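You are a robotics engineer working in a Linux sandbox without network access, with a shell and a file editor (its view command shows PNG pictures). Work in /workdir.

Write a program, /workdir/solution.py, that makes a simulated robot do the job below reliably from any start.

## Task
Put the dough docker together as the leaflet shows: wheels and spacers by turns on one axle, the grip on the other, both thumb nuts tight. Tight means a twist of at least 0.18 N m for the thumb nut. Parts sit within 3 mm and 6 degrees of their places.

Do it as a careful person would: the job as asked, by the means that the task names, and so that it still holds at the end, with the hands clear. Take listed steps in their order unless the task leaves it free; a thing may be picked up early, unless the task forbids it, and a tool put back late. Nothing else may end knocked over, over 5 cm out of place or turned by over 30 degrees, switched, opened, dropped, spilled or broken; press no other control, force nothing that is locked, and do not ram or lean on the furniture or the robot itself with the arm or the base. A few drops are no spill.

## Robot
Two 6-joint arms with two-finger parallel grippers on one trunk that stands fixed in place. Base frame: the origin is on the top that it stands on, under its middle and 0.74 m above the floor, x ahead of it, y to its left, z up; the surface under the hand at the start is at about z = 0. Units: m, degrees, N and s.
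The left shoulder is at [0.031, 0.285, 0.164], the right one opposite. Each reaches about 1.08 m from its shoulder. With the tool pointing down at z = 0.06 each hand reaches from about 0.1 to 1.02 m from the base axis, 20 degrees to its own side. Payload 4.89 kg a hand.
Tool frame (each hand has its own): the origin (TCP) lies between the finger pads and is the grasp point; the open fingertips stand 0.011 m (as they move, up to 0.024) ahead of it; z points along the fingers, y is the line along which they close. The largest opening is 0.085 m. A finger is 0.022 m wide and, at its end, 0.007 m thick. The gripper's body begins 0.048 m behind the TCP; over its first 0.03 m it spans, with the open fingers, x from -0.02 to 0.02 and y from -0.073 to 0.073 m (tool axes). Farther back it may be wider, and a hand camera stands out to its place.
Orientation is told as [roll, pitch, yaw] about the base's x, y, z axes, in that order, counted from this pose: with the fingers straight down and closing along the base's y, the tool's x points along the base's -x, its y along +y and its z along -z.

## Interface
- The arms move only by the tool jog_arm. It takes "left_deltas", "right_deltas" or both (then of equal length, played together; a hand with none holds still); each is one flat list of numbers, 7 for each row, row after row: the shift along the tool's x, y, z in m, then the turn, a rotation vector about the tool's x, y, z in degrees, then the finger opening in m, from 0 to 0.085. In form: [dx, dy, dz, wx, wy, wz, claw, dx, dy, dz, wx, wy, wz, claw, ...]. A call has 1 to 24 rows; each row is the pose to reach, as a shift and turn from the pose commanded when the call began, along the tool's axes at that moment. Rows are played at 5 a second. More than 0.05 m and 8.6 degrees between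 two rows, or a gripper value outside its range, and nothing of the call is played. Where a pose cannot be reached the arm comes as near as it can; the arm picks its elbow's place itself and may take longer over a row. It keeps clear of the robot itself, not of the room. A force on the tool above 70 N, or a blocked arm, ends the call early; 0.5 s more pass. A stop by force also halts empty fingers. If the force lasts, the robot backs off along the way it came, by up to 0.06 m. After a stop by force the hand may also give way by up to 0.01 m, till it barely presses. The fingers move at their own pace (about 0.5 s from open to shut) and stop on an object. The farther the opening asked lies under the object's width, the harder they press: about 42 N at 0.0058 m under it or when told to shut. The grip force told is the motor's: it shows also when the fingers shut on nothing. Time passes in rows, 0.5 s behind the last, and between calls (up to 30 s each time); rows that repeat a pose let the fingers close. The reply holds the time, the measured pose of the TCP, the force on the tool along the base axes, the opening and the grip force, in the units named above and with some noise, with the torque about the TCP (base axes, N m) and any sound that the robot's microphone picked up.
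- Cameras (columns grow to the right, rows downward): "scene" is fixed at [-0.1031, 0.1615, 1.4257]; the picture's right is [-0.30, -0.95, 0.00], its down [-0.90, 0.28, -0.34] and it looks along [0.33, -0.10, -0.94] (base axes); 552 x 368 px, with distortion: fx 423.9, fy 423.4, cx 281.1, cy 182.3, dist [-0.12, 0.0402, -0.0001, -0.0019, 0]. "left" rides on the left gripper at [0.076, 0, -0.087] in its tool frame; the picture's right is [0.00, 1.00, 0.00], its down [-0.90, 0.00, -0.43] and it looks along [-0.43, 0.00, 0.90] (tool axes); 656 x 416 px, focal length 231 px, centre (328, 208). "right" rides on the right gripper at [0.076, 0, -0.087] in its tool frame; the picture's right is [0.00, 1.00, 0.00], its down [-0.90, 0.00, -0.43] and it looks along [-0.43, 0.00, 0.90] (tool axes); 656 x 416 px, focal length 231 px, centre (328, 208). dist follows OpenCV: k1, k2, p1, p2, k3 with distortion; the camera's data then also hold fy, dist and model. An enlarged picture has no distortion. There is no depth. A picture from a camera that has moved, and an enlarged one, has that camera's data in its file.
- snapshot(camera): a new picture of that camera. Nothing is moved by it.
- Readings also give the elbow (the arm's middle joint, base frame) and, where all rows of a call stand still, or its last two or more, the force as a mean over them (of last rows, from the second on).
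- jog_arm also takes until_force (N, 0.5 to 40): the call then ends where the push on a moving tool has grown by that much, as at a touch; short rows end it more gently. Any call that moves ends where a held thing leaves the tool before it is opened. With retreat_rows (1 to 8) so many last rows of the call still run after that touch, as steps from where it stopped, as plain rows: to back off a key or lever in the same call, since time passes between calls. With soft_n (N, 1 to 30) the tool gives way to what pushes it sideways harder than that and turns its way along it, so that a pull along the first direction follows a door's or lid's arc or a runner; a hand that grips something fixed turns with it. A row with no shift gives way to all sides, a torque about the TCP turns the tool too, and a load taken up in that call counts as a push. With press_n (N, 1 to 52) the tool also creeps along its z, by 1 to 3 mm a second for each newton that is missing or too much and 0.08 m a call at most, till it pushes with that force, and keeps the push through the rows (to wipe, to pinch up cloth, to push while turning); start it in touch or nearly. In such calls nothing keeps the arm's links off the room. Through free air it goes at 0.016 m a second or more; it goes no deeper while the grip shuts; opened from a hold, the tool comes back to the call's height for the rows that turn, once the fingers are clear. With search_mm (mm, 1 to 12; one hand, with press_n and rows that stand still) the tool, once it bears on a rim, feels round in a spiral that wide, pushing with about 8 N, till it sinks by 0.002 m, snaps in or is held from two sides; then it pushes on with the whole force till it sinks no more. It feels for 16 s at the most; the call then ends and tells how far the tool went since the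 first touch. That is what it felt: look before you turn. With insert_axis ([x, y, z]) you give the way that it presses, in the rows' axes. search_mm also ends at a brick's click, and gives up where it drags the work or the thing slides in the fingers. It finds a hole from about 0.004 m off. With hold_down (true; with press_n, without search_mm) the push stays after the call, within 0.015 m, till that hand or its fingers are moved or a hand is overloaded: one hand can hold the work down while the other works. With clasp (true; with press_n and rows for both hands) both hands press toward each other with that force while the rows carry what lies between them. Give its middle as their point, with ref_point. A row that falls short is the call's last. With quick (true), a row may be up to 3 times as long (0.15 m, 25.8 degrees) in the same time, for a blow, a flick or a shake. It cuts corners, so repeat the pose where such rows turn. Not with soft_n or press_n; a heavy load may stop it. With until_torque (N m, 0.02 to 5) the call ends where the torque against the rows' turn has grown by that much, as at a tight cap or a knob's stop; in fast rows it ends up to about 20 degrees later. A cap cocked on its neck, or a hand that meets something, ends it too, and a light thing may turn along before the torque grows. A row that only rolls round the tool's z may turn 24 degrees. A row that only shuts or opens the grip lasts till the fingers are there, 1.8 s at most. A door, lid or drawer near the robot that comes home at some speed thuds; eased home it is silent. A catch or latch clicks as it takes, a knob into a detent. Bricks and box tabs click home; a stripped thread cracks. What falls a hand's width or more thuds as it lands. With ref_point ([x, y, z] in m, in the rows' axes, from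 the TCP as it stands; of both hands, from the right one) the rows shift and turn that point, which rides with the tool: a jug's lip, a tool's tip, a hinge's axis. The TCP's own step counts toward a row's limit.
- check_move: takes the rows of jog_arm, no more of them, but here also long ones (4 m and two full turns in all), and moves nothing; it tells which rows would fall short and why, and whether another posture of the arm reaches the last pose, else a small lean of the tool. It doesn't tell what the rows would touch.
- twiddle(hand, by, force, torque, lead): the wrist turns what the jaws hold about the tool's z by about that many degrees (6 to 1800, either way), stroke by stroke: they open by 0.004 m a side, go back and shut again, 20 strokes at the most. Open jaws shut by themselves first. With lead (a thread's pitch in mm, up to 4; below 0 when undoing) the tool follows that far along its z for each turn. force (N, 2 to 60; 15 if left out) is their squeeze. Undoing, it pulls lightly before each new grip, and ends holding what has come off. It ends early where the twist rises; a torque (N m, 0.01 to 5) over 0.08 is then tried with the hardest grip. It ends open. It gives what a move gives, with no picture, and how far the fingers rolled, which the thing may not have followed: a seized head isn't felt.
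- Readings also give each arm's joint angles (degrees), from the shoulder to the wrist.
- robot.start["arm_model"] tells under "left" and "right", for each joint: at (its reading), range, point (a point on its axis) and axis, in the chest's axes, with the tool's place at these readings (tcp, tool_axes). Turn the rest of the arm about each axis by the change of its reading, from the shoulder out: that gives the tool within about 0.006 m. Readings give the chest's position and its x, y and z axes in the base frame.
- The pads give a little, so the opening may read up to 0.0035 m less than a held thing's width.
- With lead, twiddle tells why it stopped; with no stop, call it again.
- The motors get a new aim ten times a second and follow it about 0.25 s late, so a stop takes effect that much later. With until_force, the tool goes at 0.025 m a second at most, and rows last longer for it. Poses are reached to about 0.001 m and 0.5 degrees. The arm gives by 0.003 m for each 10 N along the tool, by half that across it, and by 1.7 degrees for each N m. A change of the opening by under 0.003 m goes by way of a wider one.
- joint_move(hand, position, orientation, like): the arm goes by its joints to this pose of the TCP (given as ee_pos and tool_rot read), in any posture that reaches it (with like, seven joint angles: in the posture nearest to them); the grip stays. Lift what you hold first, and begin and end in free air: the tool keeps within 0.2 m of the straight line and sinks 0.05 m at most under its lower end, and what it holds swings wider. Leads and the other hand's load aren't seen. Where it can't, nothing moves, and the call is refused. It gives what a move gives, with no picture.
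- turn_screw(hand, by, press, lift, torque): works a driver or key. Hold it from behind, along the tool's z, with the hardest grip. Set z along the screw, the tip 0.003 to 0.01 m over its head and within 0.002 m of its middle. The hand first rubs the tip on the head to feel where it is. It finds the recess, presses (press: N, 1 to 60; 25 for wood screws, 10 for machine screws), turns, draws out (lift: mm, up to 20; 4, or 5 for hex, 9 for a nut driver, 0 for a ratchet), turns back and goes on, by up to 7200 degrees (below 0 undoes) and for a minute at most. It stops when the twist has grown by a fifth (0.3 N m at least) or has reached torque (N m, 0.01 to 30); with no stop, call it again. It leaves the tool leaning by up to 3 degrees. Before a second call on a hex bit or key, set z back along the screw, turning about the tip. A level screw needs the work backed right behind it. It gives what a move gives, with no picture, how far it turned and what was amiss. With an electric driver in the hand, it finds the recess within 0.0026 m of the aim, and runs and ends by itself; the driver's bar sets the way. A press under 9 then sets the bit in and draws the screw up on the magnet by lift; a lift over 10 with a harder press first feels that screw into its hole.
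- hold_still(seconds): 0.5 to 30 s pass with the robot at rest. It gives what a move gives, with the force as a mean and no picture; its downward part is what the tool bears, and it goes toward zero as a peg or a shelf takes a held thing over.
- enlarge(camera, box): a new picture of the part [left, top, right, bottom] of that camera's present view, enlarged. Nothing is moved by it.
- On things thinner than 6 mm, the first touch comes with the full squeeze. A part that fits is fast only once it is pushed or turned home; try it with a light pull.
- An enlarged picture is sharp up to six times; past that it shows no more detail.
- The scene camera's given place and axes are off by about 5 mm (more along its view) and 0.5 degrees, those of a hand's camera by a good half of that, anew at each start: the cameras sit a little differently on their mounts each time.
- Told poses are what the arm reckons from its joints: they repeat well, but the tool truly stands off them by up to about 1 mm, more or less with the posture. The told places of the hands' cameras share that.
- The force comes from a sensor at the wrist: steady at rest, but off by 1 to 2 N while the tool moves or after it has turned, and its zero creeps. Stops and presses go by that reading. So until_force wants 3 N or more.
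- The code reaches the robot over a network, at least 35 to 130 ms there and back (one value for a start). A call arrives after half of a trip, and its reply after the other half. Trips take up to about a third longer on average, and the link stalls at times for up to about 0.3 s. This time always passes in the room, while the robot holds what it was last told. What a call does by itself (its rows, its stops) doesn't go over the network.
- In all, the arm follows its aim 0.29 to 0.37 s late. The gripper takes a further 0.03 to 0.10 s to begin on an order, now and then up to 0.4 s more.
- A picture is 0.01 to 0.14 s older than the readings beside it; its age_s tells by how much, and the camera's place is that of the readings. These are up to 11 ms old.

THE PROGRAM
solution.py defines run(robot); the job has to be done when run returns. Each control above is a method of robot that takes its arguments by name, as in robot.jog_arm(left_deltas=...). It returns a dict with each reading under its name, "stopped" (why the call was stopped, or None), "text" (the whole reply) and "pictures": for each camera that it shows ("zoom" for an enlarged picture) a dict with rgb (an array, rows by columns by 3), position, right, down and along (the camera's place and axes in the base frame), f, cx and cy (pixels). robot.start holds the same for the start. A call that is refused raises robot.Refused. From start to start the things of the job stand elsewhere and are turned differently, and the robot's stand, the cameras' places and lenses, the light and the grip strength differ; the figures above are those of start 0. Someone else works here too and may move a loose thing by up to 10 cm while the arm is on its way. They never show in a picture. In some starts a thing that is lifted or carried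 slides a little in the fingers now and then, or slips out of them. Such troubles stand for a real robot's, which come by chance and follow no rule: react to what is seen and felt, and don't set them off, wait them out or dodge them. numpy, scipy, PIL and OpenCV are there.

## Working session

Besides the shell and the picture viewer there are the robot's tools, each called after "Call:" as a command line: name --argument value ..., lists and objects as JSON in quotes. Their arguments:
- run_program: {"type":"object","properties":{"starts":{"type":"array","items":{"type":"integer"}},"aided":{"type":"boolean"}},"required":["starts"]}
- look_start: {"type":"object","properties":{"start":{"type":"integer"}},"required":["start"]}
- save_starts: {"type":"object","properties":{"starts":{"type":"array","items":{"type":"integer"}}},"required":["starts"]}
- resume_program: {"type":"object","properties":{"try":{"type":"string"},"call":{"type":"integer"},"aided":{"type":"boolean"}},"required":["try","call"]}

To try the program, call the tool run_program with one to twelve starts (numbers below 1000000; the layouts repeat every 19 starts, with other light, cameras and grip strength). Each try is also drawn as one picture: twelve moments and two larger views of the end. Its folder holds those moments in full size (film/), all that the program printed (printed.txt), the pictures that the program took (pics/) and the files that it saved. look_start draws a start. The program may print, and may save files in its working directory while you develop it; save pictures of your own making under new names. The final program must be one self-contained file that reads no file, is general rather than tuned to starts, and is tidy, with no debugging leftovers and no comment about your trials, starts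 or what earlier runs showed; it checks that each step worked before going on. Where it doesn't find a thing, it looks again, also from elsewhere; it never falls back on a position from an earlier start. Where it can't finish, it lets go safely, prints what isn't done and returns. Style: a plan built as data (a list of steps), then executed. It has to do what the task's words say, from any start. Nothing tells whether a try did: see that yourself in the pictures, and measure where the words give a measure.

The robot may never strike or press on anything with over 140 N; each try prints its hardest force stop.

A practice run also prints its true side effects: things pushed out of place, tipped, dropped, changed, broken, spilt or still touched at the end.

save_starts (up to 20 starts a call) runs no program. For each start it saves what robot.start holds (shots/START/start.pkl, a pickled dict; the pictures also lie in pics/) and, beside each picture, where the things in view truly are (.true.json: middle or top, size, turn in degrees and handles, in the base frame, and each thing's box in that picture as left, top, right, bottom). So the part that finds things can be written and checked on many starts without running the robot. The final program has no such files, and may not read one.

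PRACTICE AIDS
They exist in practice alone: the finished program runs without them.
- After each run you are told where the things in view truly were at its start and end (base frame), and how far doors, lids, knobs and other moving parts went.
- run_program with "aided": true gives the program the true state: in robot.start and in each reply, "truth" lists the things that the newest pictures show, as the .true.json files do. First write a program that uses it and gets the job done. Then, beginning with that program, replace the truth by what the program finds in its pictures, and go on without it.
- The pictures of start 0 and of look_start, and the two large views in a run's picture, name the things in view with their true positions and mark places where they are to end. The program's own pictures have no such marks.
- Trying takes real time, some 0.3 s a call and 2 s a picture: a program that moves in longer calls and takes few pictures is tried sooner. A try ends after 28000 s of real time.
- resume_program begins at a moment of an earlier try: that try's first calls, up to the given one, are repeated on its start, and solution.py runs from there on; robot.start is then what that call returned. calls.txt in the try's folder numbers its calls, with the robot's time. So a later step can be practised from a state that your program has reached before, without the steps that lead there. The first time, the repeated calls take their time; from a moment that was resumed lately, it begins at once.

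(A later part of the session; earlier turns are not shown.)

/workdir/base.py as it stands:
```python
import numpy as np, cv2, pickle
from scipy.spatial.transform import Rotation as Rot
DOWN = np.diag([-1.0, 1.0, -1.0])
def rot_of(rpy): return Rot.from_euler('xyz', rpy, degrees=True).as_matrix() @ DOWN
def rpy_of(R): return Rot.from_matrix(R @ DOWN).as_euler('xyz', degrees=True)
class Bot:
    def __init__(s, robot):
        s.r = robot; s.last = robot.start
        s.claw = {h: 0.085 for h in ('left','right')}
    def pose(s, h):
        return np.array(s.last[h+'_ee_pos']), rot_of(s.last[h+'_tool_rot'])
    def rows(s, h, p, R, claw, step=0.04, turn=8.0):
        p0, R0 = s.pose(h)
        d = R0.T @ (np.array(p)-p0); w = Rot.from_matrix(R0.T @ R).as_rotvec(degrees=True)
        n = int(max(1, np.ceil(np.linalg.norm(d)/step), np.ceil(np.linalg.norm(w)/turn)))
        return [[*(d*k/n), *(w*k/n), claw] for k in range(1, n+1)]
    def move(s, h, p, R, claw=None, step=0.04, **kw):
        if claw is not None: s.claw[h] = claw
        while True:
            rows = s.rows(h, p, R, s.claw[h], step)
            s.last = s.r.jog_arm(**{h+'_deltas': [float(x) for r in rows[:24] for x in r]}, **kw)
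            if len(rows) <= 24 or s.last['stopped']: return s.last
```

View /workdir/tmp/m1.png

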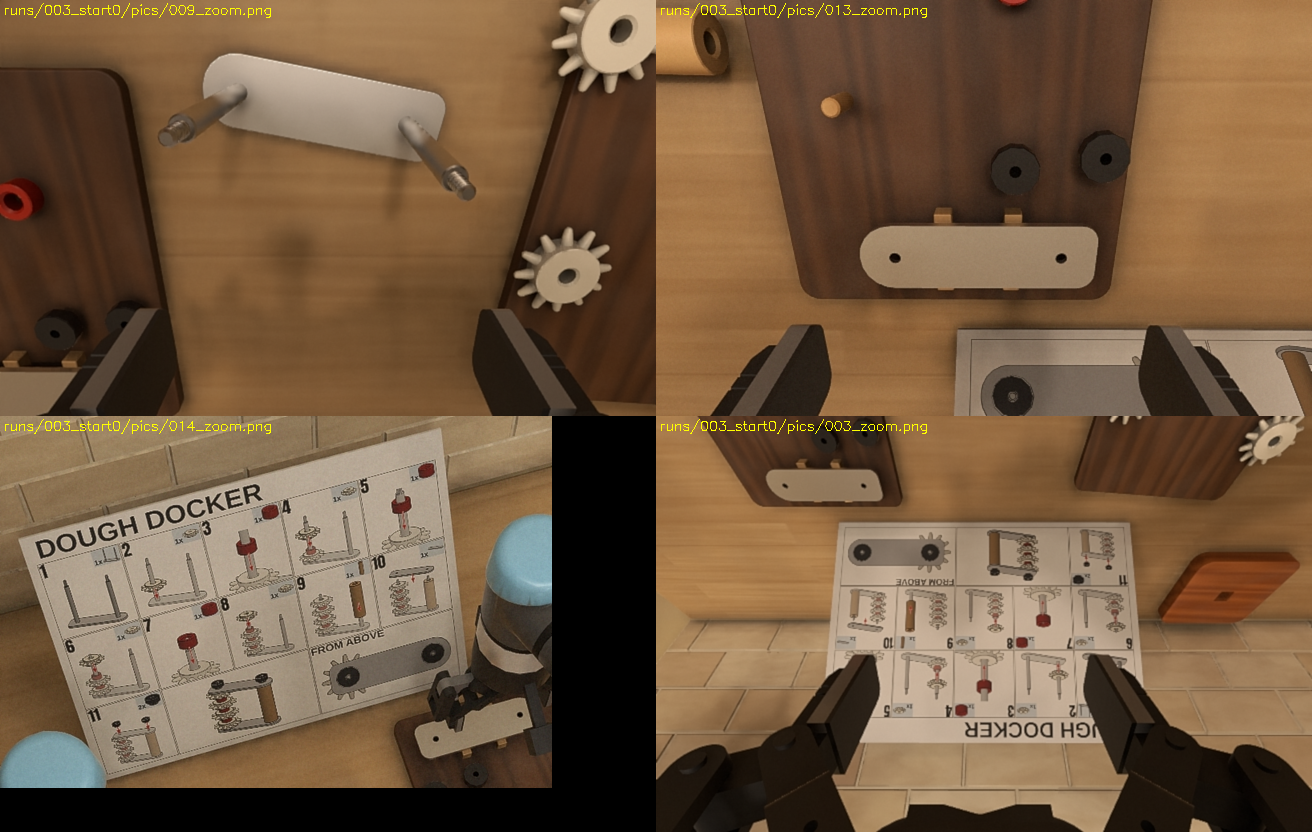

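View /workdir/runs/003_start0/film.png

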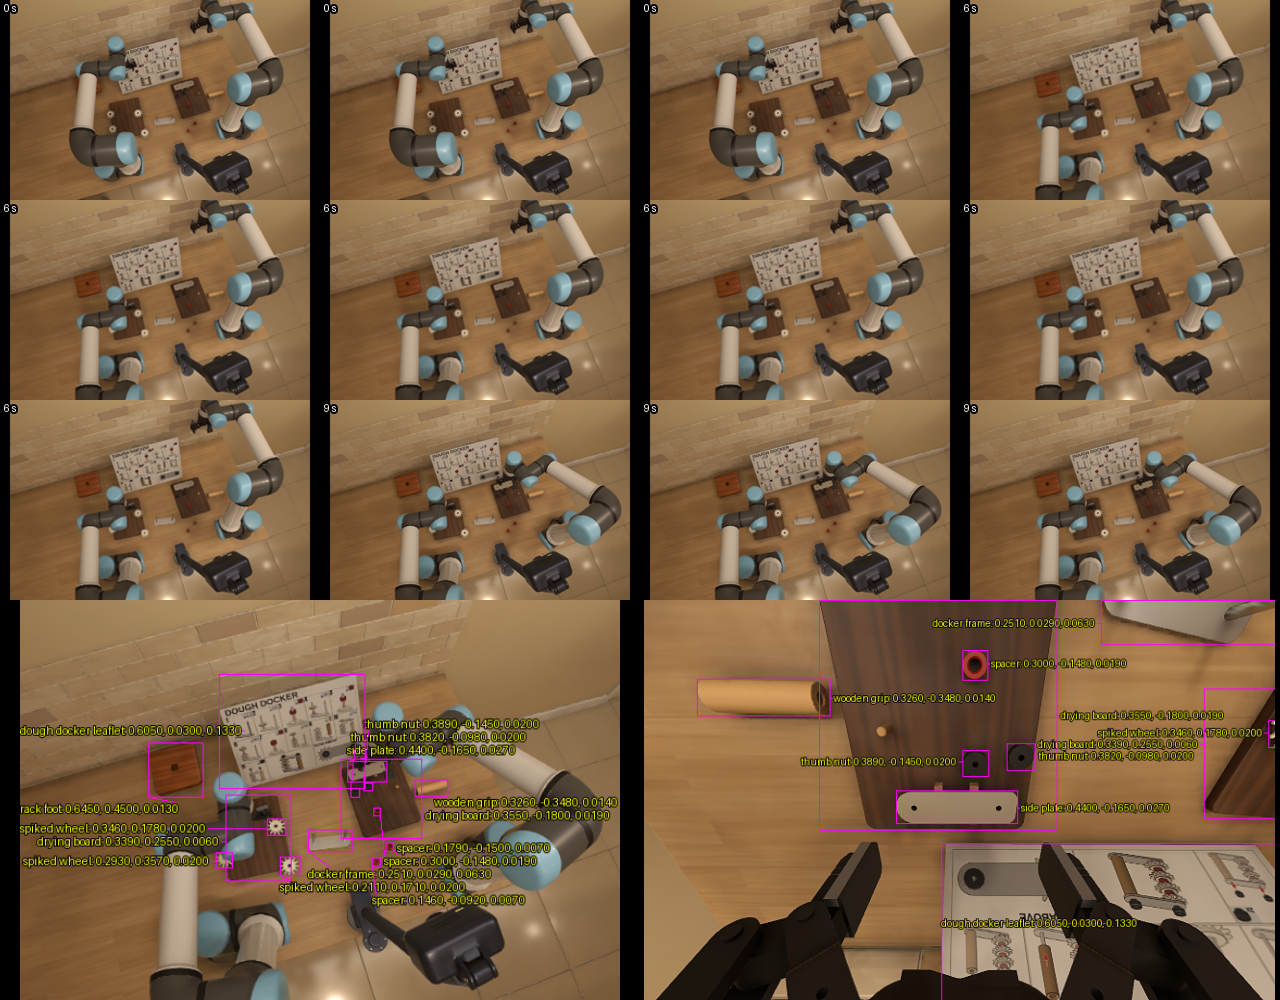

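```bash
cd /workdir; cat >> base.py <<'E'
CAM_P = np.array([0.076, 0, -0.087]); 
def shoot(b, h, store, tag, point=None, zoom=1):
    r = b.r
    if zoom == 1:
        pic = r.snapshot(camera=h)['pictures'][h]
    else:
        p, R = b.pose(h)
        c = p + R @ CAM_P
        ax = R @ np.array([[0,1,0],[-0.903,0,-0.43],[-0.43,0,0.903]]).T
        v = ax.T @ (np.array(point) - c); u = 328 + 231.3*v[0]/v[2]; w = 208 + 231.3*v[1]/v[2]
        hw, hh = 328/zoom, 208/zoom
        u = np.clip(u, hw, 656-hw); w = np.clip(w, hh, 416-hh)
        pic = r.enlarge(camera=h, box=[int(round(x)) for x in (u-hw, w-hh, u+hw, w+hh)])['pictures']['zoom']
    store.append(dict(tag=tag, hand=h, pic=pic, pose=b.pose(h), opening=b.last[h+'_opening'], q=b.last[h+'_joint angles']))
E
cat base.py > solution.py; cat >> solution.py <<'E'
def run(robot):
    b = Bot(robot); S = []
    def go(h, p, rpy, claw=None):
        b.move(h, p, rot_of(rpy), claw)
        b.last = robot.hold_still(seconds=0.7)
        pp, RR = b.pose(h)
        print(h, p, rpy, 'err', np.round((pp-p)*1000,1), np.round(Rot.from_matrix(RR@rot_of(rpy).T).as_rotvec(degrees=True),2), b.last['stopped'])
    h = 'left'
    for p, rpy in [([0.45,0.1,0.24],[0,0,0]),([0.45,0.1,0.24],[0,0,45]),([0.45,0.1,0.24],[0,0,90]),([0.45,0.1,0.24],[0,0,-45]),([0.45,0.1,0.24],[0,0,-90]),
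                   ([0.40,0.14,0.20],[0,0,0]),([0.42,0.04,0.20],[0,-20,0]),([0.42,0.1,0.20],[20,0,0]),([0.42,0.1,0.20],[-20,0,0]),([0.45,0.1,0.22],[0,20,0])]:
        go(h, p, rpy); shoot(b, h, S, 'cal')
    go(h, [0.30,0.25,0.2],[0,0,0])
    for claw in (0.085, 0.04, 0.0):
        go(h, [0.30,0.25,0.2],[0,0,0], claw); shoot(b, h, S, 'finger', b.pose(h)[0], 2.5)
    # wheel
    W = [0.346,0.178,0.02]
    go(h, [0.37,0.178,0.08],[0,0,0],0.085); shoot(b, h, S, 'wheel', W, 3.5)
    go(h, [0.33,0.178,0.06],[0,0,0],0.085); shoot(b, h, S, 'wheel', W, 3.5)
    go(h, [0.35,0.2,0.08],[0,0,0]); go(h, [0.35,0.25,0.09],[0,0,-90]);go(h, [0.346,0.22,0.06],[0,0,-90]); shoot(b, h, S, 'wheel', W, 3.5)
    go(h, [0.346,0.22,0.2],[0,0,0])
    A1 = [0.259,0.075,0.115]; A2=[0.243,-0.017,0.115]
    go(h, [0.259,0.075,0.16],[0,0,0]); shoot(b, h, S, 'axle', A1, 6); shoot(b, h, S, 'frame', [0.251,0.029,0.0], 3)
    go(h, [0.259,0.075,0.16],[0,0,-90]); shoot(b, h, S, 'axle', A1, 6)
    go(h, [0.259,0.10,0.15],[0,35,-90]); shoot(b, h, S, 'axle', A1, 6); shoot(b, h, S, 'frame', [0.251,0.029,0.06], 1.5)
    go(h, [0.33,0.029,0.17],[0,0,-90]); go(h, [0.33,0.029,0.17],[0,0,0]);shoot(b, h, S, 'frame', [0.251,0.029,0.0], 2.5)
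    go(h, [0.33,0.3,0.25],[0,0,0])
    h = 'right'
    go(h, [0.45,-0.3,0.25],[0,0,0])
    go(h, [0.46,-0.165,0.10],[0,0,0]); shoot(b, h, S, 'plate', [0.44,-0.165,0.029], 2.5); shoot(b, h, S, 'nut', [0.385,-0.12,0.025], 4)
    go(h, [0.33,-0.148,0.07],[0,0,0]); shoot(b, h, S, 'spacer', [0.3,-0.148,0.02], 6)
    go(h, [0.33,-0.148,0.07],[0,25,0]); shoot(b, h, S, 'spacer', [0.3,-0.148,0.02], 6); shoot(b, h, S, 'nut', [0.385,-0.12,0.025], 6)
    go(h, [0.33,-0.3,0.1],[0,0,0]); go(h, [0.37,-0.348,0.08],[0,0,0]); shoot(b, h, S, 'grip', [0.326,-0.348,0.014], 2.5)
    go(h, [0.326,-0.27,0.10],[0,0,-90]); go(h, [0.326,-0.27,0.07],[0,15,-90]); shoot(b, h, S, 'grip', [0.326,-0.3,0.014], 6)
    go(h, [0.326,-0.27,0.22],[0,0,-90]); go(h, [0.326,-0.27,0.22],[0,-30,-100]); 
    print(robot.check_move(right_deltas=[0.2,0.2,0,0,0,0,0.08, 0.5,0.5,0,0,0,0,0.08]))
    pickle.dump(S, open('views.pkl','wb'))
E
```

```text
(no output)
```

Call:
run_program --starts '[0]'

```text
start 0: the program ran to its end; ended at 119 s after 102 calls; force stops 0; side effects: none; picture: runs/004_start0/film.png
truly, at the start (base frame, m): docker frame middle [0.251, 0.029, 0.063], turned -100.0 degrees; spiked wheel middle [0.293, 0.357, 0.02], turned 64.0 degrees; spacer middle [0.179, -0.15, 0.007], turned -137.0 degrees; spiked wheel middle [0.211, 0.171, 0.02], turned 73.0 degrees; spacer middle [0.3, -0.148, 0.019], turned 77.0 degrees; spiked wheel middle [0.39, 0.348, 0.02], turned -158.0 degrees; spacer middle [0.146, -0.092, 0.007], turned 116.0 degrees; spiked wheel middle [0.346, 0.178, 0.02], turned 6.0 degrees; wooden grip middle [0.326, -0.348, 0.014], turned -1.0 degrees; side plate middle [0.44, -0.165, 0.027], turned -90.0 degrees; thumb nut middle [0.382, -0.098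, 0.02], turned -129.0 degrees; thumb nut middle [0.389, -0.145, 0.02], turned -78.0 degrees; dough docker leaflet middle [0.605, 0.03, 0.133], turned -90.0 degrees; drying board middle [0.339, 0.255, 0.006], turned -94.0 degrees; rack foot middle [0.645, 0.45, 0.013], turned -90.0 degrees; drying board middle [0.355, -0.18, 0.019], turned -90.0 degrees
truly, at the end (base frame, m): docker frame middle [0.251, 0.029, 0.063], turned -100.0 degrees; spiked wheel middle [0.293, 0.357, 0.02], turned 64.0 degrees; spacer middle [0.179, -0.15, 0.007], turned -137.0 degrees; spiked wheel middle [0.211, 0.171, 0.02], turned 73.0 degrees; spacer middle [0.3, -0.148, 0.019], turned 77.0 degrees; spiked wheel middle [0.39, 0.348, 0.02], turned -158.0 degrees; spacer middle [0.146, -0.092, 0.007], turned 116.0 degrees; spiked wheel middle [0.346, 0.178, 0.02], turned 6.0 degrees; wooden grip middle [0.326, -0.348, 0.014], turned -1.0 degrees; side plate middle [0.44, -0.165, 0.027], turned -90.0 degrees; thumb nut middle [0.382, -0.098, 0.02], turned -129.0 degrees; thumb nut middle [0.389, -0.145, 0.02], turned -78.0 degrees; drying board middle [0.355, -0.18, 0.019], turned -90.0 degrees; drying board middle [0.339, 0.255, 0.006], turned -94.0 degrees; dough docker leaflet middle [0.605, 0.03, 0.133], turned -90.0 degrees; rack foot middle [0.645, 0.45, 0.013], turned -90.0 degrees
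.1] None
left [0.45, 0.1, 0.22] [0, 20, 0] err [-0.7  0.3 -0.6] [-0.56 -0.2  -0.1 ] None
left [0.3, 0.25, 0.2] [0, 0, 0] err [ 0.4 -0.2  1.1] [ 0.1  0.1 -0. ] None
left [0.3, 0.25, 0.2] [0, 0, 0] err [ 0.1 -0.1  0.2] [0.1 0.1 0.1] None
left [0.3, 0.25, 0.2] [0, 0, 0] err [ 0.1 -0.1  0.2] [0.1 0.1 0.1] None
left [0.3, 0.25, 0.2] [0, 0, 0] err [ 0.1 -0.1  0.2] [0.1 0.1 0.1] None
left [0.37, 0.178, 0.08] [0, 0, 0] err [ 0.1 -0.3  0.1] [-0.1  0.  -0.3] None
left [0.33, 0.178, 0.06] [0, 0, 0] err [ 0.  -0.2  0.1] [-0.1 -0.1  0.2] None
left [0.35, 0.2, 0.08] [0, 0, 0] err [ 0.   0.  -0.3] [-0.1 -0.1 -0.3] None
left [0.35, 0.25, 0.09] [0, 0, -90] err [-0.2 -0.3  0.4] [-0.   0.2  0.1] None
left [0.346, 0.22, 0.06] [0, 0, -90] err [-0.1  0.2 -0.1] [ 0.2 -0.2  0.1] None
left [0.346, 0.22, 0.2] [0, 0, 0] err [ 0.2  0.1 -0.1] [ 0.  -0.1  0. ] None
left [0.259, 0.075, 0.16] [0, 0, 0] err [-0.2  0.4 -0.2] [ 0.  -0.1  0. ] None
left [0.259, 0.075, 0.16] [0, 0, -90] err [0.2 0.1 0.3] [-0.1  0.1  0.1] None
left [0.259, 0.1, 0.15] [0, 35, -90] err [ 0.5 -0.6  0.8] [ 0.1   0.08 -0.14] None
left [0.33, 0.029, 0.17] [0, 0, -90] err [-0.6  0.  -1.2] [ 0.2 -0.  -0.2] None
left [0.33, 0.029, 0.17] [0, 0, 0] err [0.3 0.1 0.2] [0.  0.  0.1] None
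left [0.33, 0.3, 0.25] [0, 0, 0] err [-1.1  0.1 -1. ] [-0.2 -0.1  0.1] None
right [0.45, -0.3, 0.25] [0, 0, 0] err [-0.4  0.3  0.5] [0. 0. 0.] None
right [0.46, -0.165, 0.1] [0, 0, 0] err [ 0.  -0.3 -0.5] [0.  0.  0.1] None
right [0.33, -0.148, 0.07] [0, 0, 0] err [ 0.5 -0.2  0. ] [0.  0.  0.1] None
right [0.33, -0.148, 0.07] [0, 25, 0] err [-0.4  0.5  0.9] [ 0.27 -0.3  -0.33] None
right [0.33, -0.3, 0.1] [0, 0, 0] err [ 0.7  0.2 -0.1] [-0.4  0.3  0.1] None
right [0.37, -0.348, 0.08] [0, 0, 0] err [-0.4  0.1 -0.2] [0.1 0.1 0.1] None
right [0.326, -0.27, 0.1] [0, 0, -90] err [ 0.1 -0.6  0.2] [ 0.  -0.1  0.1] None
right [0.326, -0.27, 0.07] [0, 15, -90] err [0.1 0.5 0.3] [ 0.1 -0.  -0.2] None
right [0.326, -0.27, 0.22] [0, 0, -90] err [-0.1  0.8  0. ] [-0.1 -0.   0.1] None
right [0.326, -0.27, 0.22] [0, -30, -100] err [ 0.  -0.7 -0.3] [ 0.03  0.17 -0.1 ] None
{'stopped': None, 'text': 'right hand would fall short: row 2 (row 2: joint 3 at its end (1 is at the shoulder); short by 0.143 m and 0.0 degrees; no clear posture reaches the last pose from here)', 'right hand would fall short': 'row 2 (row 2: joint 3 at its end (1 is at the shoulder); short by 0.143 m and 0.0 degrees; no clear posture reaches the last pose from here)', 'pictures': {}}
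```

```bash
cd /workdir; ls runs/004_start0 | head; python3 - <<'E'
import pickle,cv2,numpy as np
S=pickle.load(open('runs/004_start0/views.pkl','rb'))
def M(idx,out,cols=3):
    ims=[]
    for i in idx:
        im=S[i]['pic']['rgb'][:,:,::-1].copy(); cv2.putText(im,f"{i} {S[i]['tag']}",(5,15),0,.5,(0,255,255)); ims.append(im)
    while len(ims)%cols: ims.append(ims[0]*0)
    cv2.imwrite(out,np.vstack([np.hstack(ims[k:k+cols]) for k in range(0,len(ims),cols)]))
print([(i,s['tag']) for i,s in enumerate(S)])
M(range(10,22),'tmp/m1.png');M(range(22,29),'tmp/m2.png')
E
```

```text
calls.txt
film
film.png
pics
printed.txt
solution.py
views.pkl
[(0, 'cal'), (1, 'cal'), (2, 'cal'), (3, 'cal'), (4, 'cal'), (5, 'cal'), (6, 'cal'), (7, 'cal'), (8, 'cal'), (9, 'cal'), (10, 'finger'), (11, 'finger'), (12, 'finger'), (13, 'wheel'), (14, 'wheel'), (15, 'wheel'), (16, 'axle'), (17, 'frame'), (18, 'axle'), (19, 'axle'), (20, 'frame'), (21, 'frame'), (22, 'plate'), (23, 'nut'), (24, 'spacer'), (25, 'spacer'), (26, 'nut'), (27, 'grip'), (28, 'grip')]
```

View /workdir/tmp/m1.png

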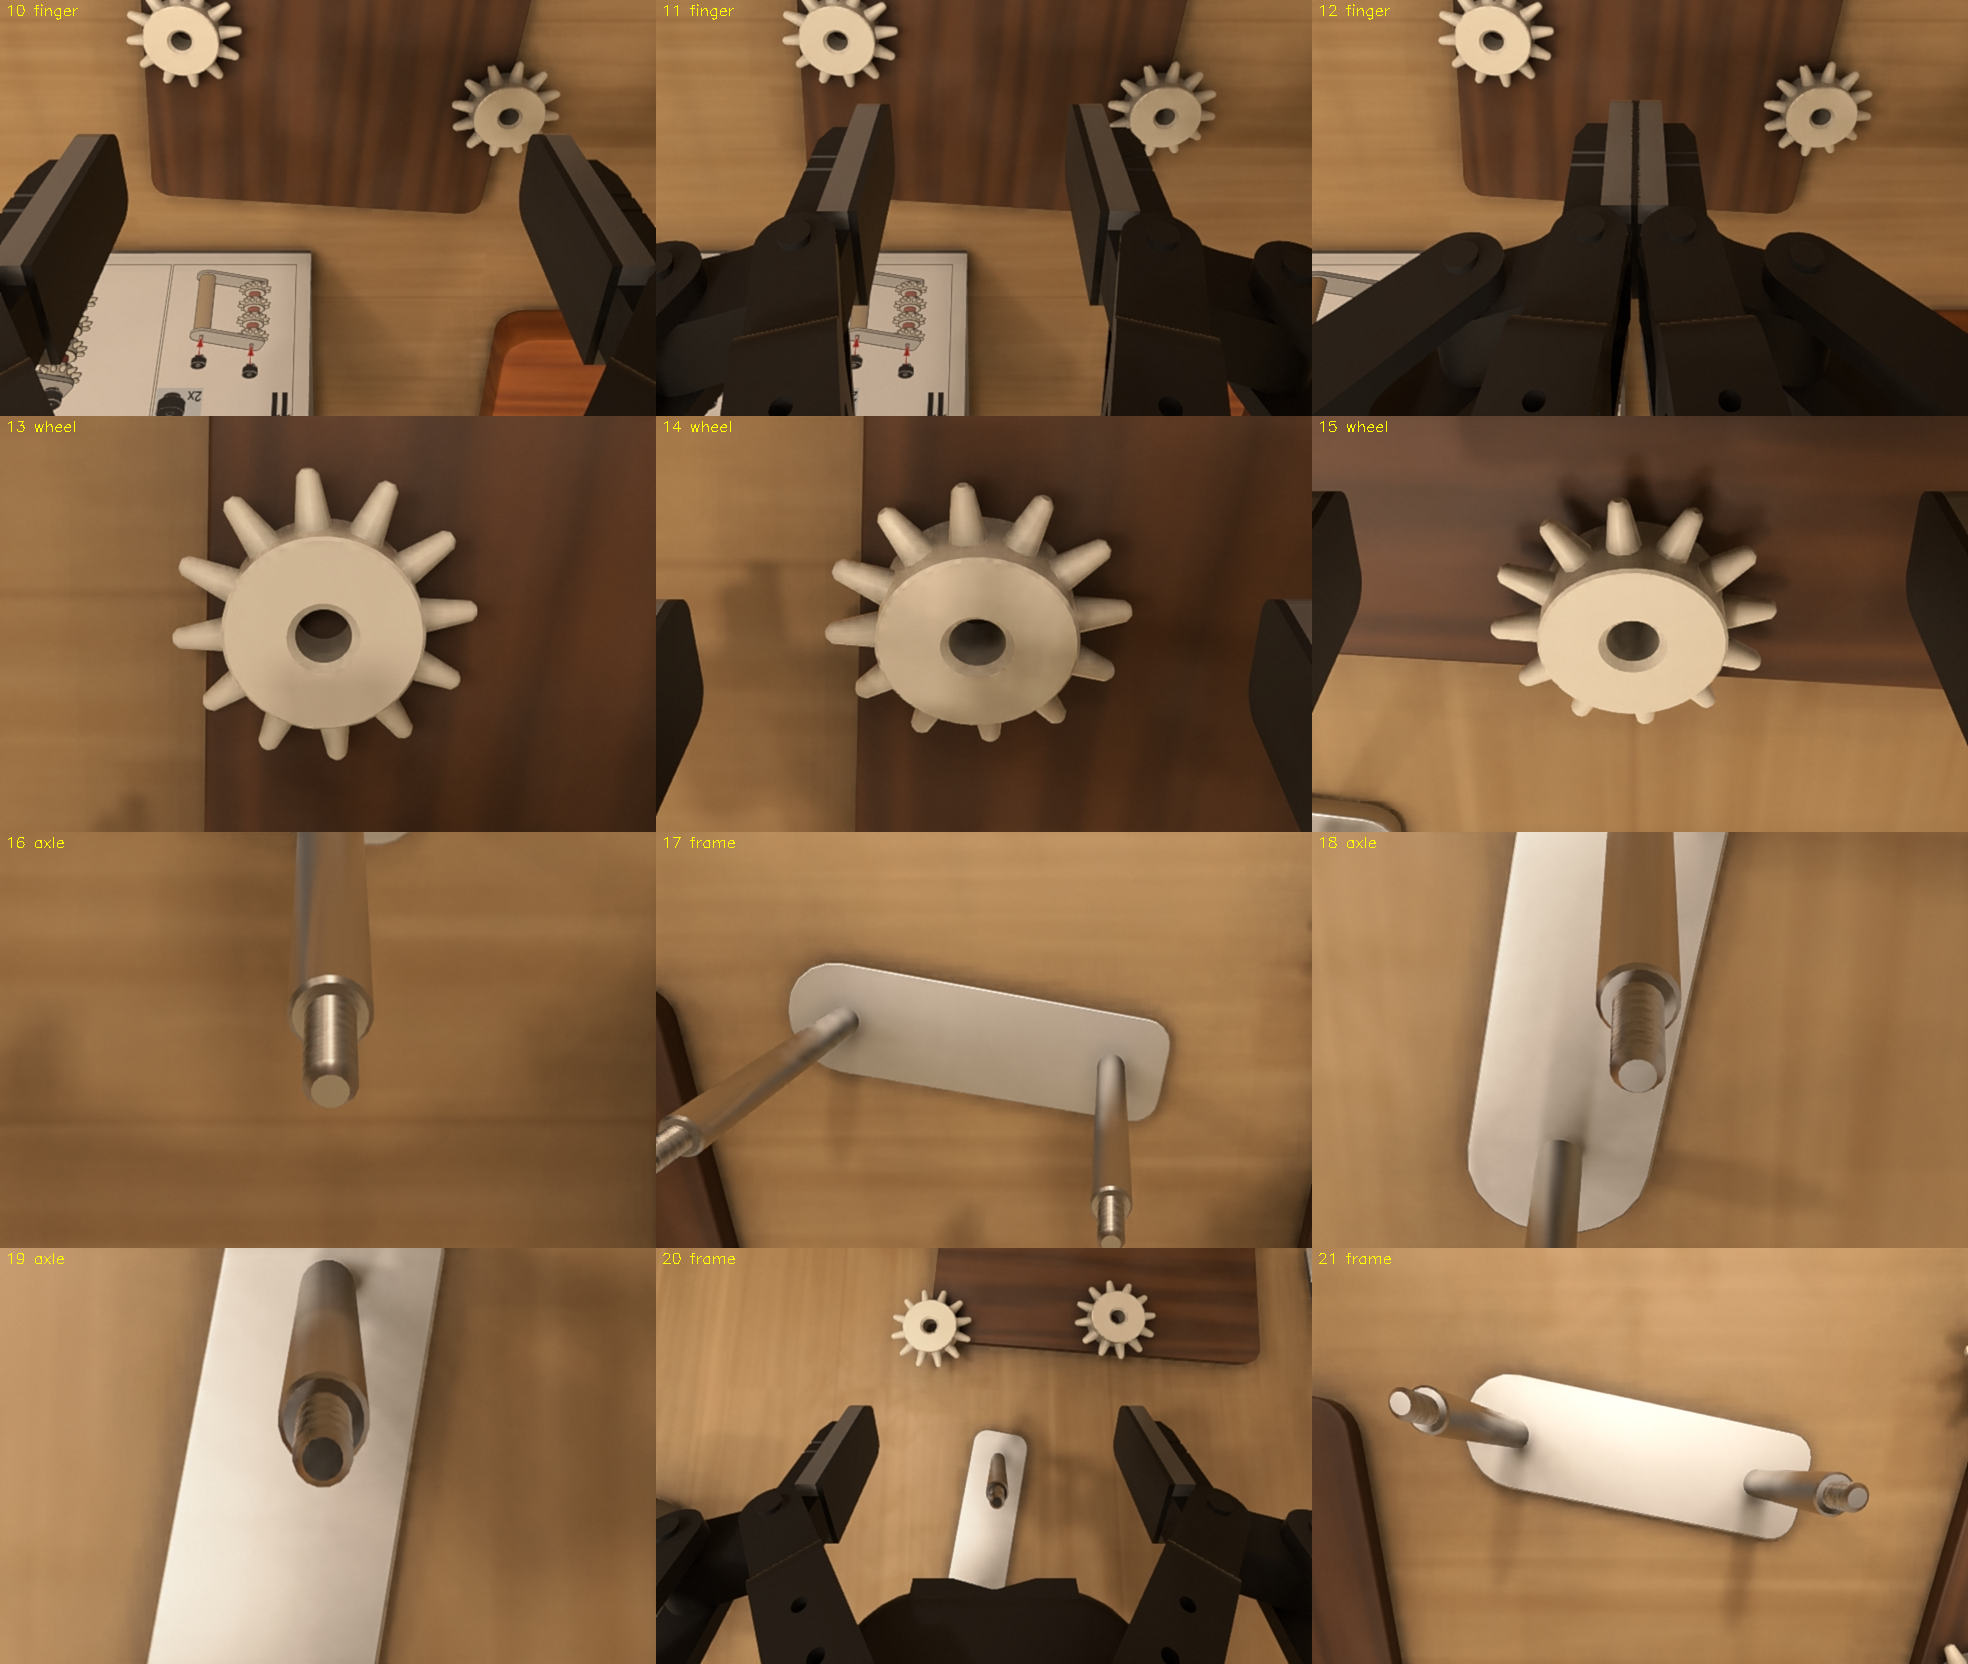

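View /workdir/tmp/m2.png

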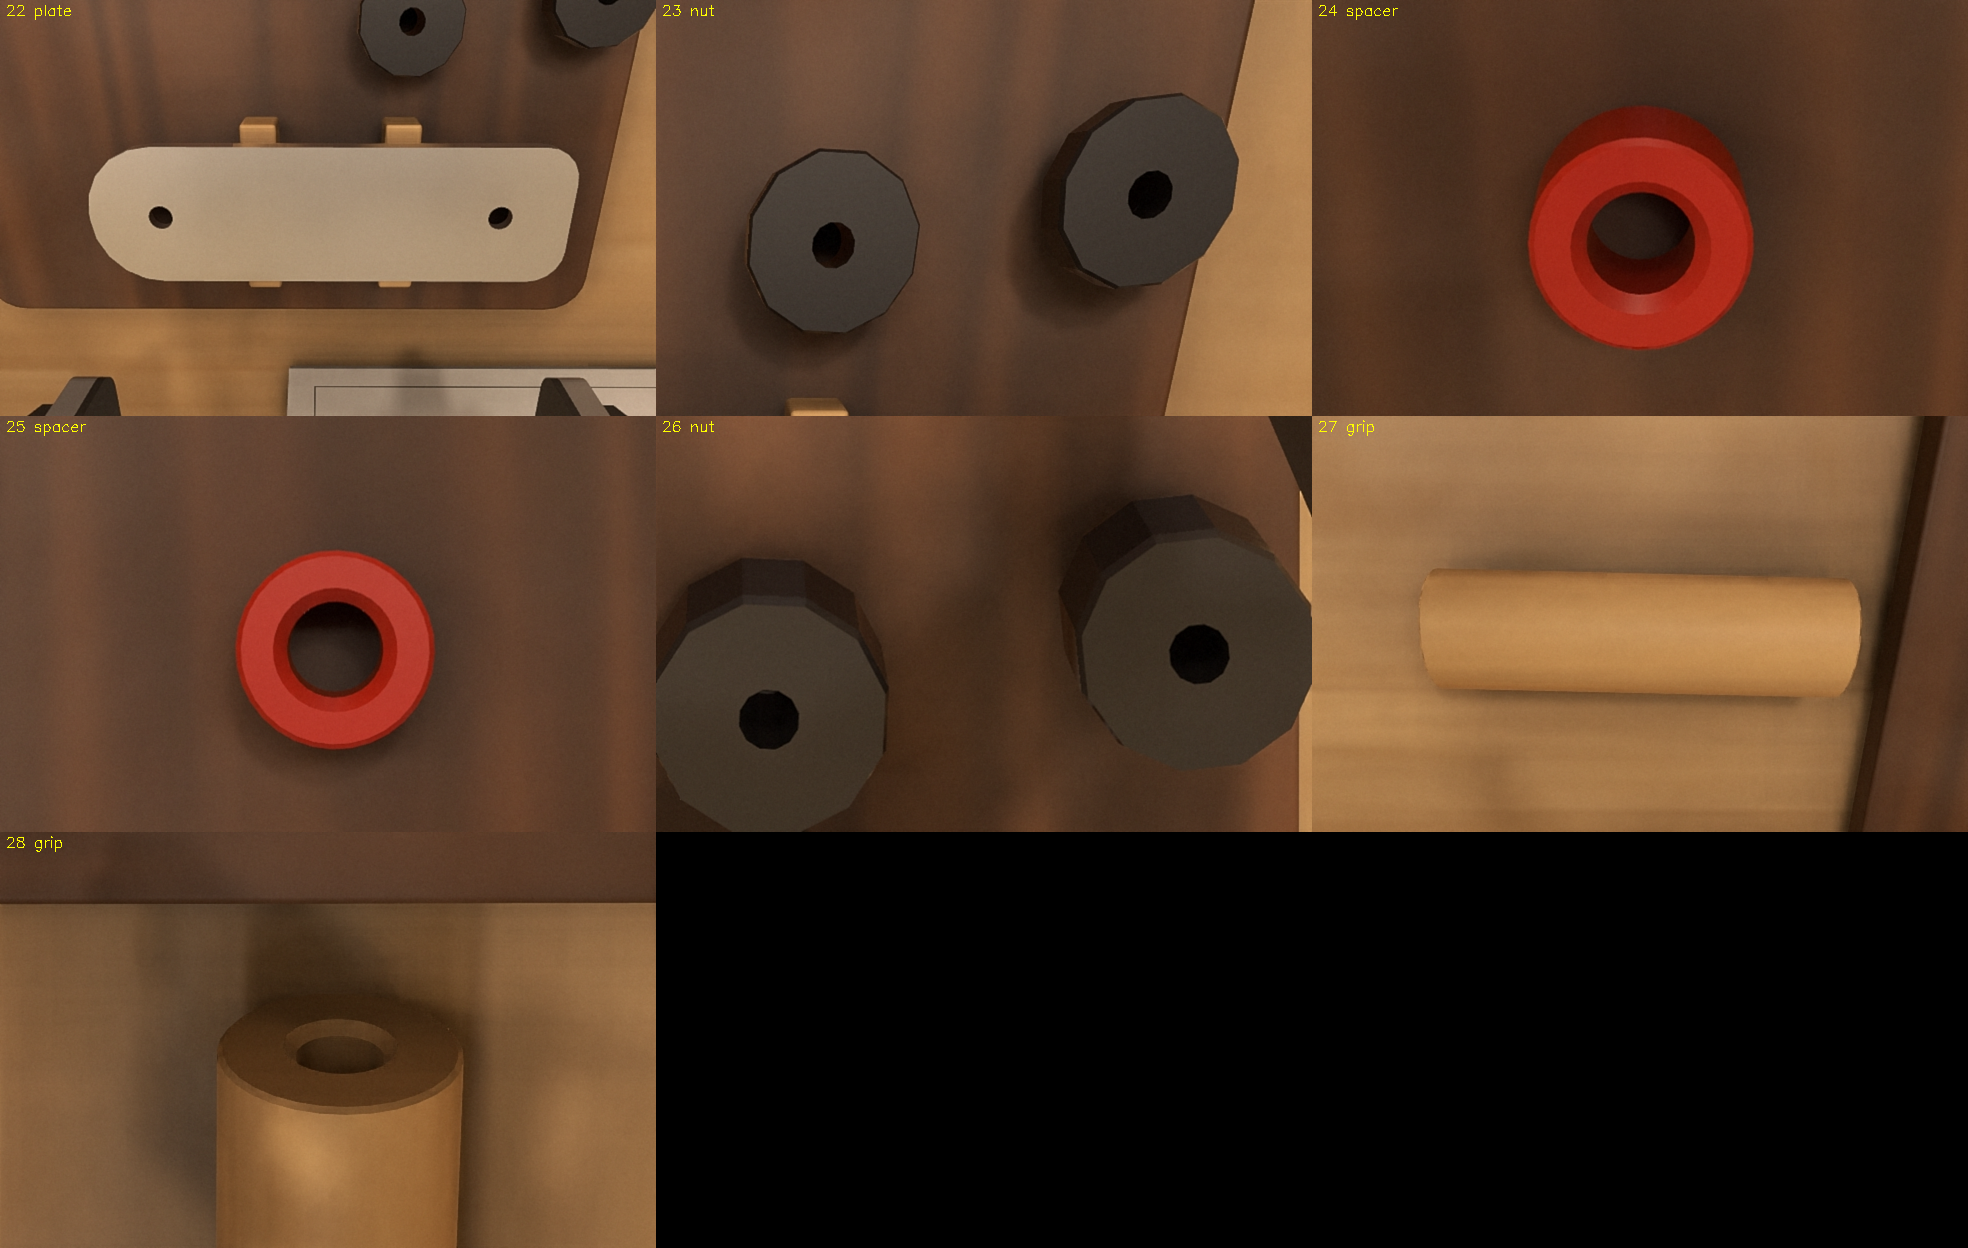

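```bash
cd /workdir; cat > cal0.py <<'E'
from base import *
from scipy.optimize import least_squares
for s in range(6):
    st=pickle.load(open(f'shots/{s}/start.pkl','rb'))
    for h in('left','right'):
        pic=st['pictures'][h]; R=rot_of(st[h+'_tool_rot']); p=np.array(st[h+'_ee_pos'])
        C=np.array([pic['right'],pic['down'],pic['along']]).T
        print(s,h,np.round(R.T@(pic['position']-p)*1000,1),np.round(Rot.from_matrix(R.T@C).as_euler('zxy',degrees=True),2),pic['f'],end=' | ')
    print()
S=pickle.load(open('runs/004_start0/views.pkl','rb'))
V=[s for s in S if s['tag']=='cal']
for s in S[:13]:
    pic=s['pic'];p,R=s['pose'];C=np.array([pic['right'],pic['down'],pic['along']]).T
    print(np.round(R.T@(pic['position']-p)*1000,1),np.round(Rot.from_matrix(R.T@C).as_euler('zxy',degrees=True),2))
sift=cv2.SIFT_create(contrastThreshold=0.015, enable_precise_upscale=True)
F=[]
for v in V:
    g=cv2.cvtColor(v['pic']['rgb'],cv2.COLOR_RGB2GRAY)
    k,d=sift.detectAndCompute(g,None); F.append((np.array([x.pt for x in k]),d))
def cam(v,x):
    pic=v['pic'];C=np.array([pic['right'],pic['down'],pic['along']]).T
    C=Rot.from_matrix(C).as_matrix()
    return pic['position']+C@x[:3], C@Rot.from_rotvec(x[3:6]).as_matrix()
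def rays(v,uv,x):
    c,C=cam(v,x);pic=v['pic'];f=pic['f']*(1+x[6])
    d=np.c_[(uv[:,0]+.5-pic['cx'])/f,(uv[:,1]+.5-pic['cy'])/f,np.ones(len(uv))]@C.T
    return c,d/np.linalg.norm(d,axis=1)[:,None]
def gap(i,j,a,b,x):
    c1,d1=rays(V[i],a,x);c2,d2=rays(V[j],b,x)
    n=np.cross(d1,d2);nn=np.linalg.norm(n,axis=1)
    t=np.einsum('ij,ij->i',np.cross(c2-c1,d2),n)/nn**2
    return (n@(c2-c1))/nn,c1+d1*t[:,None],t,nn
M={}
for i in range(len(V)):
    for j in range(i):
        m=cv2.BFMatcher().knnMatch(F[i][1],F[j][1],k=2); m=[a for a,b in m if a.distance<.75*b.distance]
        a=F[i][0][[x.queryIdx for x in m]];b=F[j][0][[x.trainIdx for x in m]]
        g,P,t,nn=gap(i,j,a,b,np.zeros(7)); ok=(abs(g)<.008)&(t>.15)&(t<.6)&(P[:,2]>-.05)&(nn>.08)&(np.linalg.norm(a-b,axis=1)>3)
        M[i,j]=(a[ok],b[ok])
print({k:len(v[0]) for k,v in M.items()})
def solve(idx,freef=False):
    def res(x):
        x=np.r_[x[:6],x[6]*freef]
        r=[]
        for (i,j),(a,b) in M.items():
            if i in idx and j in idx and len(a):
                g,P,t,nn=gap(i,j,a,b,x); r.append(g/t*231)
        return np.concatenate(r+[x[:3]/.003*.3,x[3:6]/.005*.3])
    o=least_squares(res,np.zeros(7),loss='cauchy',f_scale=.4,x_scale=.001)
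    x=o.x; Cm=np.array([[0,1,0],[-0.903,0,-0.43],[-0.43,0,0.903]]).T
    print(idx,'tool mm',np.round(Cm@x[:3]*1000,2),'deg',np.round(np.degrees(Cm@x[3:6]),3),'df',round(x[6],4),'med',np.round(np.median(abs(o.fun)),3),len(o.fun))
    return x
x=solve(range(10)); np.save('tmp/x_left0.npy',x); solve(range(10),True); solve([0,1,2,3,4]); solve([0,1,3,5]); solve([0,1,3,6,7,8]); solve([0,5,6,7,8,9]);solve([0,1,3,6,9])
E
python3 cal0.py
```

```text
0 left [ 76.4  -2.1 -85.9] [ 8.998e+01  1.000e-02 -2.547e+01] 231.3 | 0 right [ 76.8  -0.2 -88. ] [ 9.004e+01  9.000e-02 -2.543e+01] 231.3 | 
1 left [ 74.8   1.  -85.8] [ 9.005e+01  7.000e-02 -2.536e+01] 231.3 | 1 right [ 76.1  -0.3 -87.5] [ 9.006e+01  5.000e-02 -2.537e+01] 231.3 | 
2 left [ 75.2  -0.7 -85.9] [ 8.992e+01 -7.000e-02 -2.549e+01] 231.3 | 2 right [ 76.3  -0.2 -87.3] [ 89.91   0.   -25.42] 231.3 | 
3 left [ 75.4  -1.8 -85.9] [ 8.996e+01 -4.000e-02 -2.558e+01] 231.3 | 3 right [ 76.7  -0.5 -87.2] [ 9.000e+01 -7.000e-02 -2.558e+01] 231.3 | 
4 left [ 76.6  -1.2 -85.7] [ 9.003e+01 -2.000e-02 -2.552e+01] 231.3 | 4 right [ 76.7   0.1 -87.5] [ 9.001e+01  1.000e-02 -2.554e+01] 231.3 | 
5 left [ 77.   -1.6 -85.6] [ 9.001e+01 -3.000e-02 -2.546e+01] 231.3 | 5 right [ 76.9   0.2 -87.6] [ 9.003e+01 -2.000e-02 -2.550e+01] 231.3 | 
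[ 76.2  -2.  -85.8] [ 8.999e+01  3.000e-02 -2.538e+01]
[ 77.5  -1.1 -86. ] [ 9.003e+01 -1.000e-02 -2.538e+01]
[ 78.3  -0.2 -85.6] [ 9.008e+01 -1.000e-02 -2.544e+01]
[ 75.2  -1.4 -85.9] [ 8.999e+01  3.000e-02 -2.545e+01]
[ 74.6   0.4 -85.6] [ 9.004e+01  8.000e-02 -2.560e+01]
[ 76.5  -1.6 -85.6] [ 9.008e+01  6.000e-02 -2.542e+01]
[ 76.6  -1.9 -85.7] [ 8.996e+01  2.000e-02 -2.548e+01]
[ 75.8  -2.1 -86.4] [ 9.002e+01  7.000e-02 -2.540e+01]
[ 76.2  -1.6 -85.3] [ 9.003e+01  4.000e-02 -2.542e+01]
[ 75.5  -1.8 -86. ] [ 9.001e+01  5.000e-02 -2.544e+01]
[ 76.2  -1.9 -85.6] [ 9.007e+01  6.000e-02 -2.544e+01]
[ 76.2  -1.9 -85.6] [ 9.007e+01  6.000e-02 -2.544e+01]
[ 76.2  -1.9 -85.6] [ 9.007e+01  6.000e-02 -2.544e+01]
{(1, 0): 119, (2, 0): 76, (2, 1): 157, (3, 0): 114, (3, 1): 96, (3, 2): 70, (4, 0): 94, (4, 1): 78, (4, 2): 96, (4, 3): 171, (5, 0): 122, (5, 1): 48, (5, 2): 41, (5, 3): 65, (5, 4): 55, (6, 0): 62, (6, 1): 55, (6, 2): 46, (6, 3): 57, (6, 4): 50, (6, 5): 72, (7, 0): 76, (7, 1): 98, (7, 2): 58, (7, 3): 49, (7, 4): 37, (7, 5): 74, (7, 6): 33, (8, 0): 78, (8, 1): 52, (8, 2): 47, (8, 3): 106, (8, 4): 65, (8, 5): 21, (8, 6): 63, (8, 7): 43, (9, 0): 56, (9, 1): 66, (9, 2): 51, (9, 3): 66, (9, 4): 69, (9, 5): 93, (9, 6): 40, (9, 7): 54, (9, 8): 59}
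range(0, 10) tool mm [ 0.54  0.67 -2.45] deg [-0.094  0.017 -0.002] df 0.0 med 0.261 3204
range(0, 10) tool mm [ 0.27  0.68 -2.05] deg [-0.092  0.031 -0.003] df -0.0019 med 0.261 3204
[0, 1, 2, 3, 4] tool mm [  88.22    1.39 -538.74] deg [-0.075 -0.039 -0.031] df 0.0 med 0.204 1077
[0, 1, 3, 5] tool mm [0.8  0.91 0.22] deg [-0.092 -0.024 -0.038] df 0.0 med 0.187 570
[0, 1, 3, 6, 7, 8] tool mm [ 0.64  0.86 -2.32] deg [-0.145 -0.005  0.092] df 0.0 med 0.22 1107
[0, 5, 6, 7, 8, 9] tool mm [ 0.91 -0.23 -2.54] deg [-0.07  -0.013 -0.03 ] df 0.0 med 0.217 952
[0, 1, 3, 6, 9] tool mm [ 0.8   0.88 -1.9 ] deg [-0.094 -0.006 -0.055] df 0.0 med 0.202 737
```

```bash
cd /workdir; cat > cal1.py <<'E'
exec(open('cal0.py').read().split("def solve")[0].replace("print(","(lambda *a,**k:0)("))
np.set_printoptions(suppress=True,linewidth=150)
Cn=Rot.from_euler('zxy',[90,0,-25.46],degrees=True).as_matrix()
for i,s in enumerate(S):
    pic=s['pic'];p,R=s['pose']
    print(i,s['hand'],np.round(p,3),np.round(rpy_of(R)),'world diff',np.round((pic['position']-p-R@np.array([.0762,0,-.087]))*1000,1),s['q'])
def camB(v,x):
    pic=v['pic'];C=Rot.from_matrix(np.array([pic['right'],pic['down'],pic['along']]).T).as_matrix()
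    return v['pose'][0]+C@Cn.T@np.array([.0762,0,-.087])+C@x[:3], C@Rot.from_rotvec(x[3:6]).as_matrix()
def solve(idx,freef=False):
    def res(x):
        x=np.r_[x[:6],x[6]*freef]
        r=[]
        for (i,j),(a,b) in M.items():
            if i in idx and j in idx and len(a):
                g,P,t,nn=gap(i,j,a,b,x); r.append(g/t*231)
        return np.concatenate(r+[x[:3]/.003*.3,x[3:6]/.005*.3])
    o=least_squares(res,np.zeros(7),loss='cauchy',f_scale=.4,x_scale=.001)
    x=o.x
    print(idx,'tool mm',np.round(Cn@x[:3]*1000,2),'deg',np.round(np.degrees(Cn@x[3:6]),3),'df',round(x[6],4),'med',np.round(np.median(abs(o.fun)),3),len(o.fun))
    return x
solve(range(10))
cam=camB
x=solve(range(10)); solve(range(10),True);  solve([0,1,3,5]); solve([0,1,3,6,7,8]); solve([0,5,6,7,8,9]);solve([0,1,3,6,9])
E
python3 cal1.py
```

```text
0 left [0.45 0.1  0.24] [ 0. -0.  0.] world diff [ 0.1 -2.  -1.2] [24.0, 1.3, 0.0, 104.6, 105.8, 90.0, 24.0]
1 left [0.45 0.1  0.24] [ 0. -0. 45.] world diff [-0.1 -1.7 -1. ] [24.0, 1.3, 0.0, 104.5, 105.8, 90.1, 69.0]
2 left [0.449 0.1   0.24 ] [ 0.  0. 90.] world diff [ 0.2 -2.1 -1.4] [24.0, 1.2, 0.0, 104.6, 105.8, 90.0, 113.9]
3 left [0.45 0.1  0.24] [ -0.  -0. -45.] world diff [-0.2 -1.7 -1.1] [23.9, 1.2, 0.0, 104.6, 105.9, 89.9, -21.0]
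4 left [0.45 0.1  0.24] [ -0.   0. -90.] world diff [ 0.4 -1.6 -1.4] [23.9, 1.3, 0.0, 104.5, 105.7, 89.9, -66.0]
5 left [0.4  0.14 0.2 ] [-0. -0. -0.] world diff [-0.2 -1.7 -1.4] [21.7, -6.2, 0.0, 117.8, 111.7, 90.0, 21.7]
6 left [0.42  0.04  0.199] [  0. -20.  -0.] world diff [ 0.1 -1.9 -1.4] [37.4, 1.6, 0.0, 117.3, 135.1, 102.1, 35.4]
7 left [0.42  0.101 0.201] [20.  0.  0.] world diff [ 0.5 -1.8 -1.3] [33.8, 7.9, 0.0, 102.5, 98.7, 106.6, 35.7]
8 left [0.42 0.1  0.2 ] [-20.   0.   0.] world diff [ 0.1 -2.1 -1.1] [15.4, -5.8, 0.0, 121.3, 120.9, 70.9, 16.4]
9 left [0.449 0.1   0.219] [-1. 20. -0.] world diff [ 0.3 -1.8 -1.2] [20.3, 10.7, 0.0, 94.4, 86.7, 82.8, 19.0]
10 left [0.3  0.25 0.2 ] [0. 0. 0.] world diff [ 0.  -1.9 -1.4] [8.4, -31.1, 0.0, 133.7, 102.5, 90.1, 8.4]
11 left [0.3  0.25 0.2 ] [0. 0. 0.] world diff [ 0.  -1.9 -1.4] [8.4, -31.1, 0.0, 133.7, 102.5, 90.1, 8.4]
12 left [0.3  0.25 0.2 ] [0. 0. 0.] world diff [ 0.  -1.9 -1.4] [8.4, -31.1, 0.0, 133.7, 102.5, 90.1, 8.4]
13 left [0.37  0.178 0.08 ] [-0.  0. -0.] world diff [-0.2 -2.  -1.4] [18.1, -2.4, 0.0, 135.2, 132.9, 89.9, 17.8]
14 left [0.33  0.178 0.06 ] [-0. -0.  0.] world diff [-0.1 -1.9 -1.3] [20.2, -4.3, 0.0, 141.1, 136.9, 89.9, 20.4]
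15 left [0.346 0.22  0.06 ] [  0.   0. -90.] world diff [ 0.5 -1.8 -1.4] [12.5, -6.4, 0.0, 142.9, 136.6, 90.2, -77.4]
16 left [0.259 0.075 0.16 ] [ 0. -0.  0.] world diff [-0.1 -1.9 -1.4] [40.4, -10.0, 0.0, 127.5, 117.6, 90.1, 40.4]
17 left [0.259 0.075 0.16 ] [ 0. -0.  0.] world diff [-0.1 -1.9 -1.4] [40.4, -10.0, 0.0, 127.5, 117.6, 90.1, 40.4]
18 left [0.259 0.075 0.16 ] [ -0.  -0. -90.] world diff [ 0.1 -1.8 -1.6] [40.3, -9.9, 0.0, 127.3, 117.4, 89.9, -49.6]
19 left [0.26  0.099 0.151] [ -0.  35. -90.] world diff [ 0.3 -1.7 -1.1] [51.1, 7.0, 0.0, 111.8, 90.1, 111.2, -33.6]
20 left [0.26  0.099 0.151] [ -0.  35. -90.] world diff [ 0.3 -1.7 -1.1] [51.1, 7.0, 0.0, 111.8, 90.1, 111.2, -33.6]
21 left [0.33  0.029 0.17 ] [0. 0. 0.] world diff [-0.3 -1.8 -1.4] [39.0, 0.8, 0.0, 116.0, 116.8, 90.0, 39.0]
22 right [ 0.46  -0.165  0.1  ] [0. 0. 0.] world diff [-0.7  0.1  0.4] [16.1, 6.6, 0.0, 122.1, 128.6, 90.0, 16.0]
23 right [ 0.46  -0.165  0.1  ] [0. 0. 0.] world diff [-0.7  0.1  0.4] [16.1, 6.6, 0.0, 122.1, 128.6, 90.0, 16.0]
24 right [ 0.33  -0.148  0.07 ] [0. 0. 0.] world diff [-0.7  0.3  0.7] [24.7, -2.5, 0.0, 137.3, 134.8, 90.0, 24.7]
25 right [ 0.33  -0.148  0.071] [ 0. 25. -0.] world diff [-0.4 -0.3  0.7] [19.2, 6.8, 0.0, 123.9, 107.3, 81.8, 17.7]
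26 right [ 0.33  -0.148  0.071] [ 0. 25. -0.] world diff [-0.4 -0.3  0.7] [19.2, 6.8, 0.0, 123.9, 107.3, 81.8, 17.7]
27 right [ 0.37  -0.348  0.08 ] [0. 0. 0.] world diff [-0.6 -0.3  1. ] [-11.9, -15.2, 0.0, 145.2, 129.8, 89.9, -12.0]
28 right [ 0.326 -0.27   0.07 ] [  0.  15. -90.] world diff [-0.3 -0.   0.6] [-10.4, -21.4, 0.0, 151.2, 127.0, 75.1, 79.4]
range(0, 10) tool mm [ 0.54  0.67 -2.45] deg [-0.094  0.017 -0.002] df 0.0 med 0.261 3204
range(0, 10) tool mm [ 0.59  0.82 -2.39] deg [-0.074  0.019  0.013] df 0.0 med 0.228 3204
range(0, 10) tool mm [ 0.27  0.83 -1.93] deg [-0.072  0.036  0.012] df -0.0022 med 0.224 3204
[0, 1, 3, 5] tool mm [0.68 0.56 0.08] deg [-0.129 -0.019 -0.057] df 0.0 med 0.181 570
[0, 1, 3, 6, 7, 8] tool mm [ 0.82  0.26 -2.35] deg [-0.206  0.004  0.041] df 0.0 med 0.226 1107
[0, 5, 6, 7, 8, 9] tool mm [ 1.37 -0.14 -2.32] deg [-0.143  0.046 -0.072] df 0.0 med 0.206 952
[0, 1, 3, 6, 9] tool mm [ 0.65  1.01 -2.7 ] deg [-0.062 -0.02   0.004] df 0.0 med 0.186 737
```

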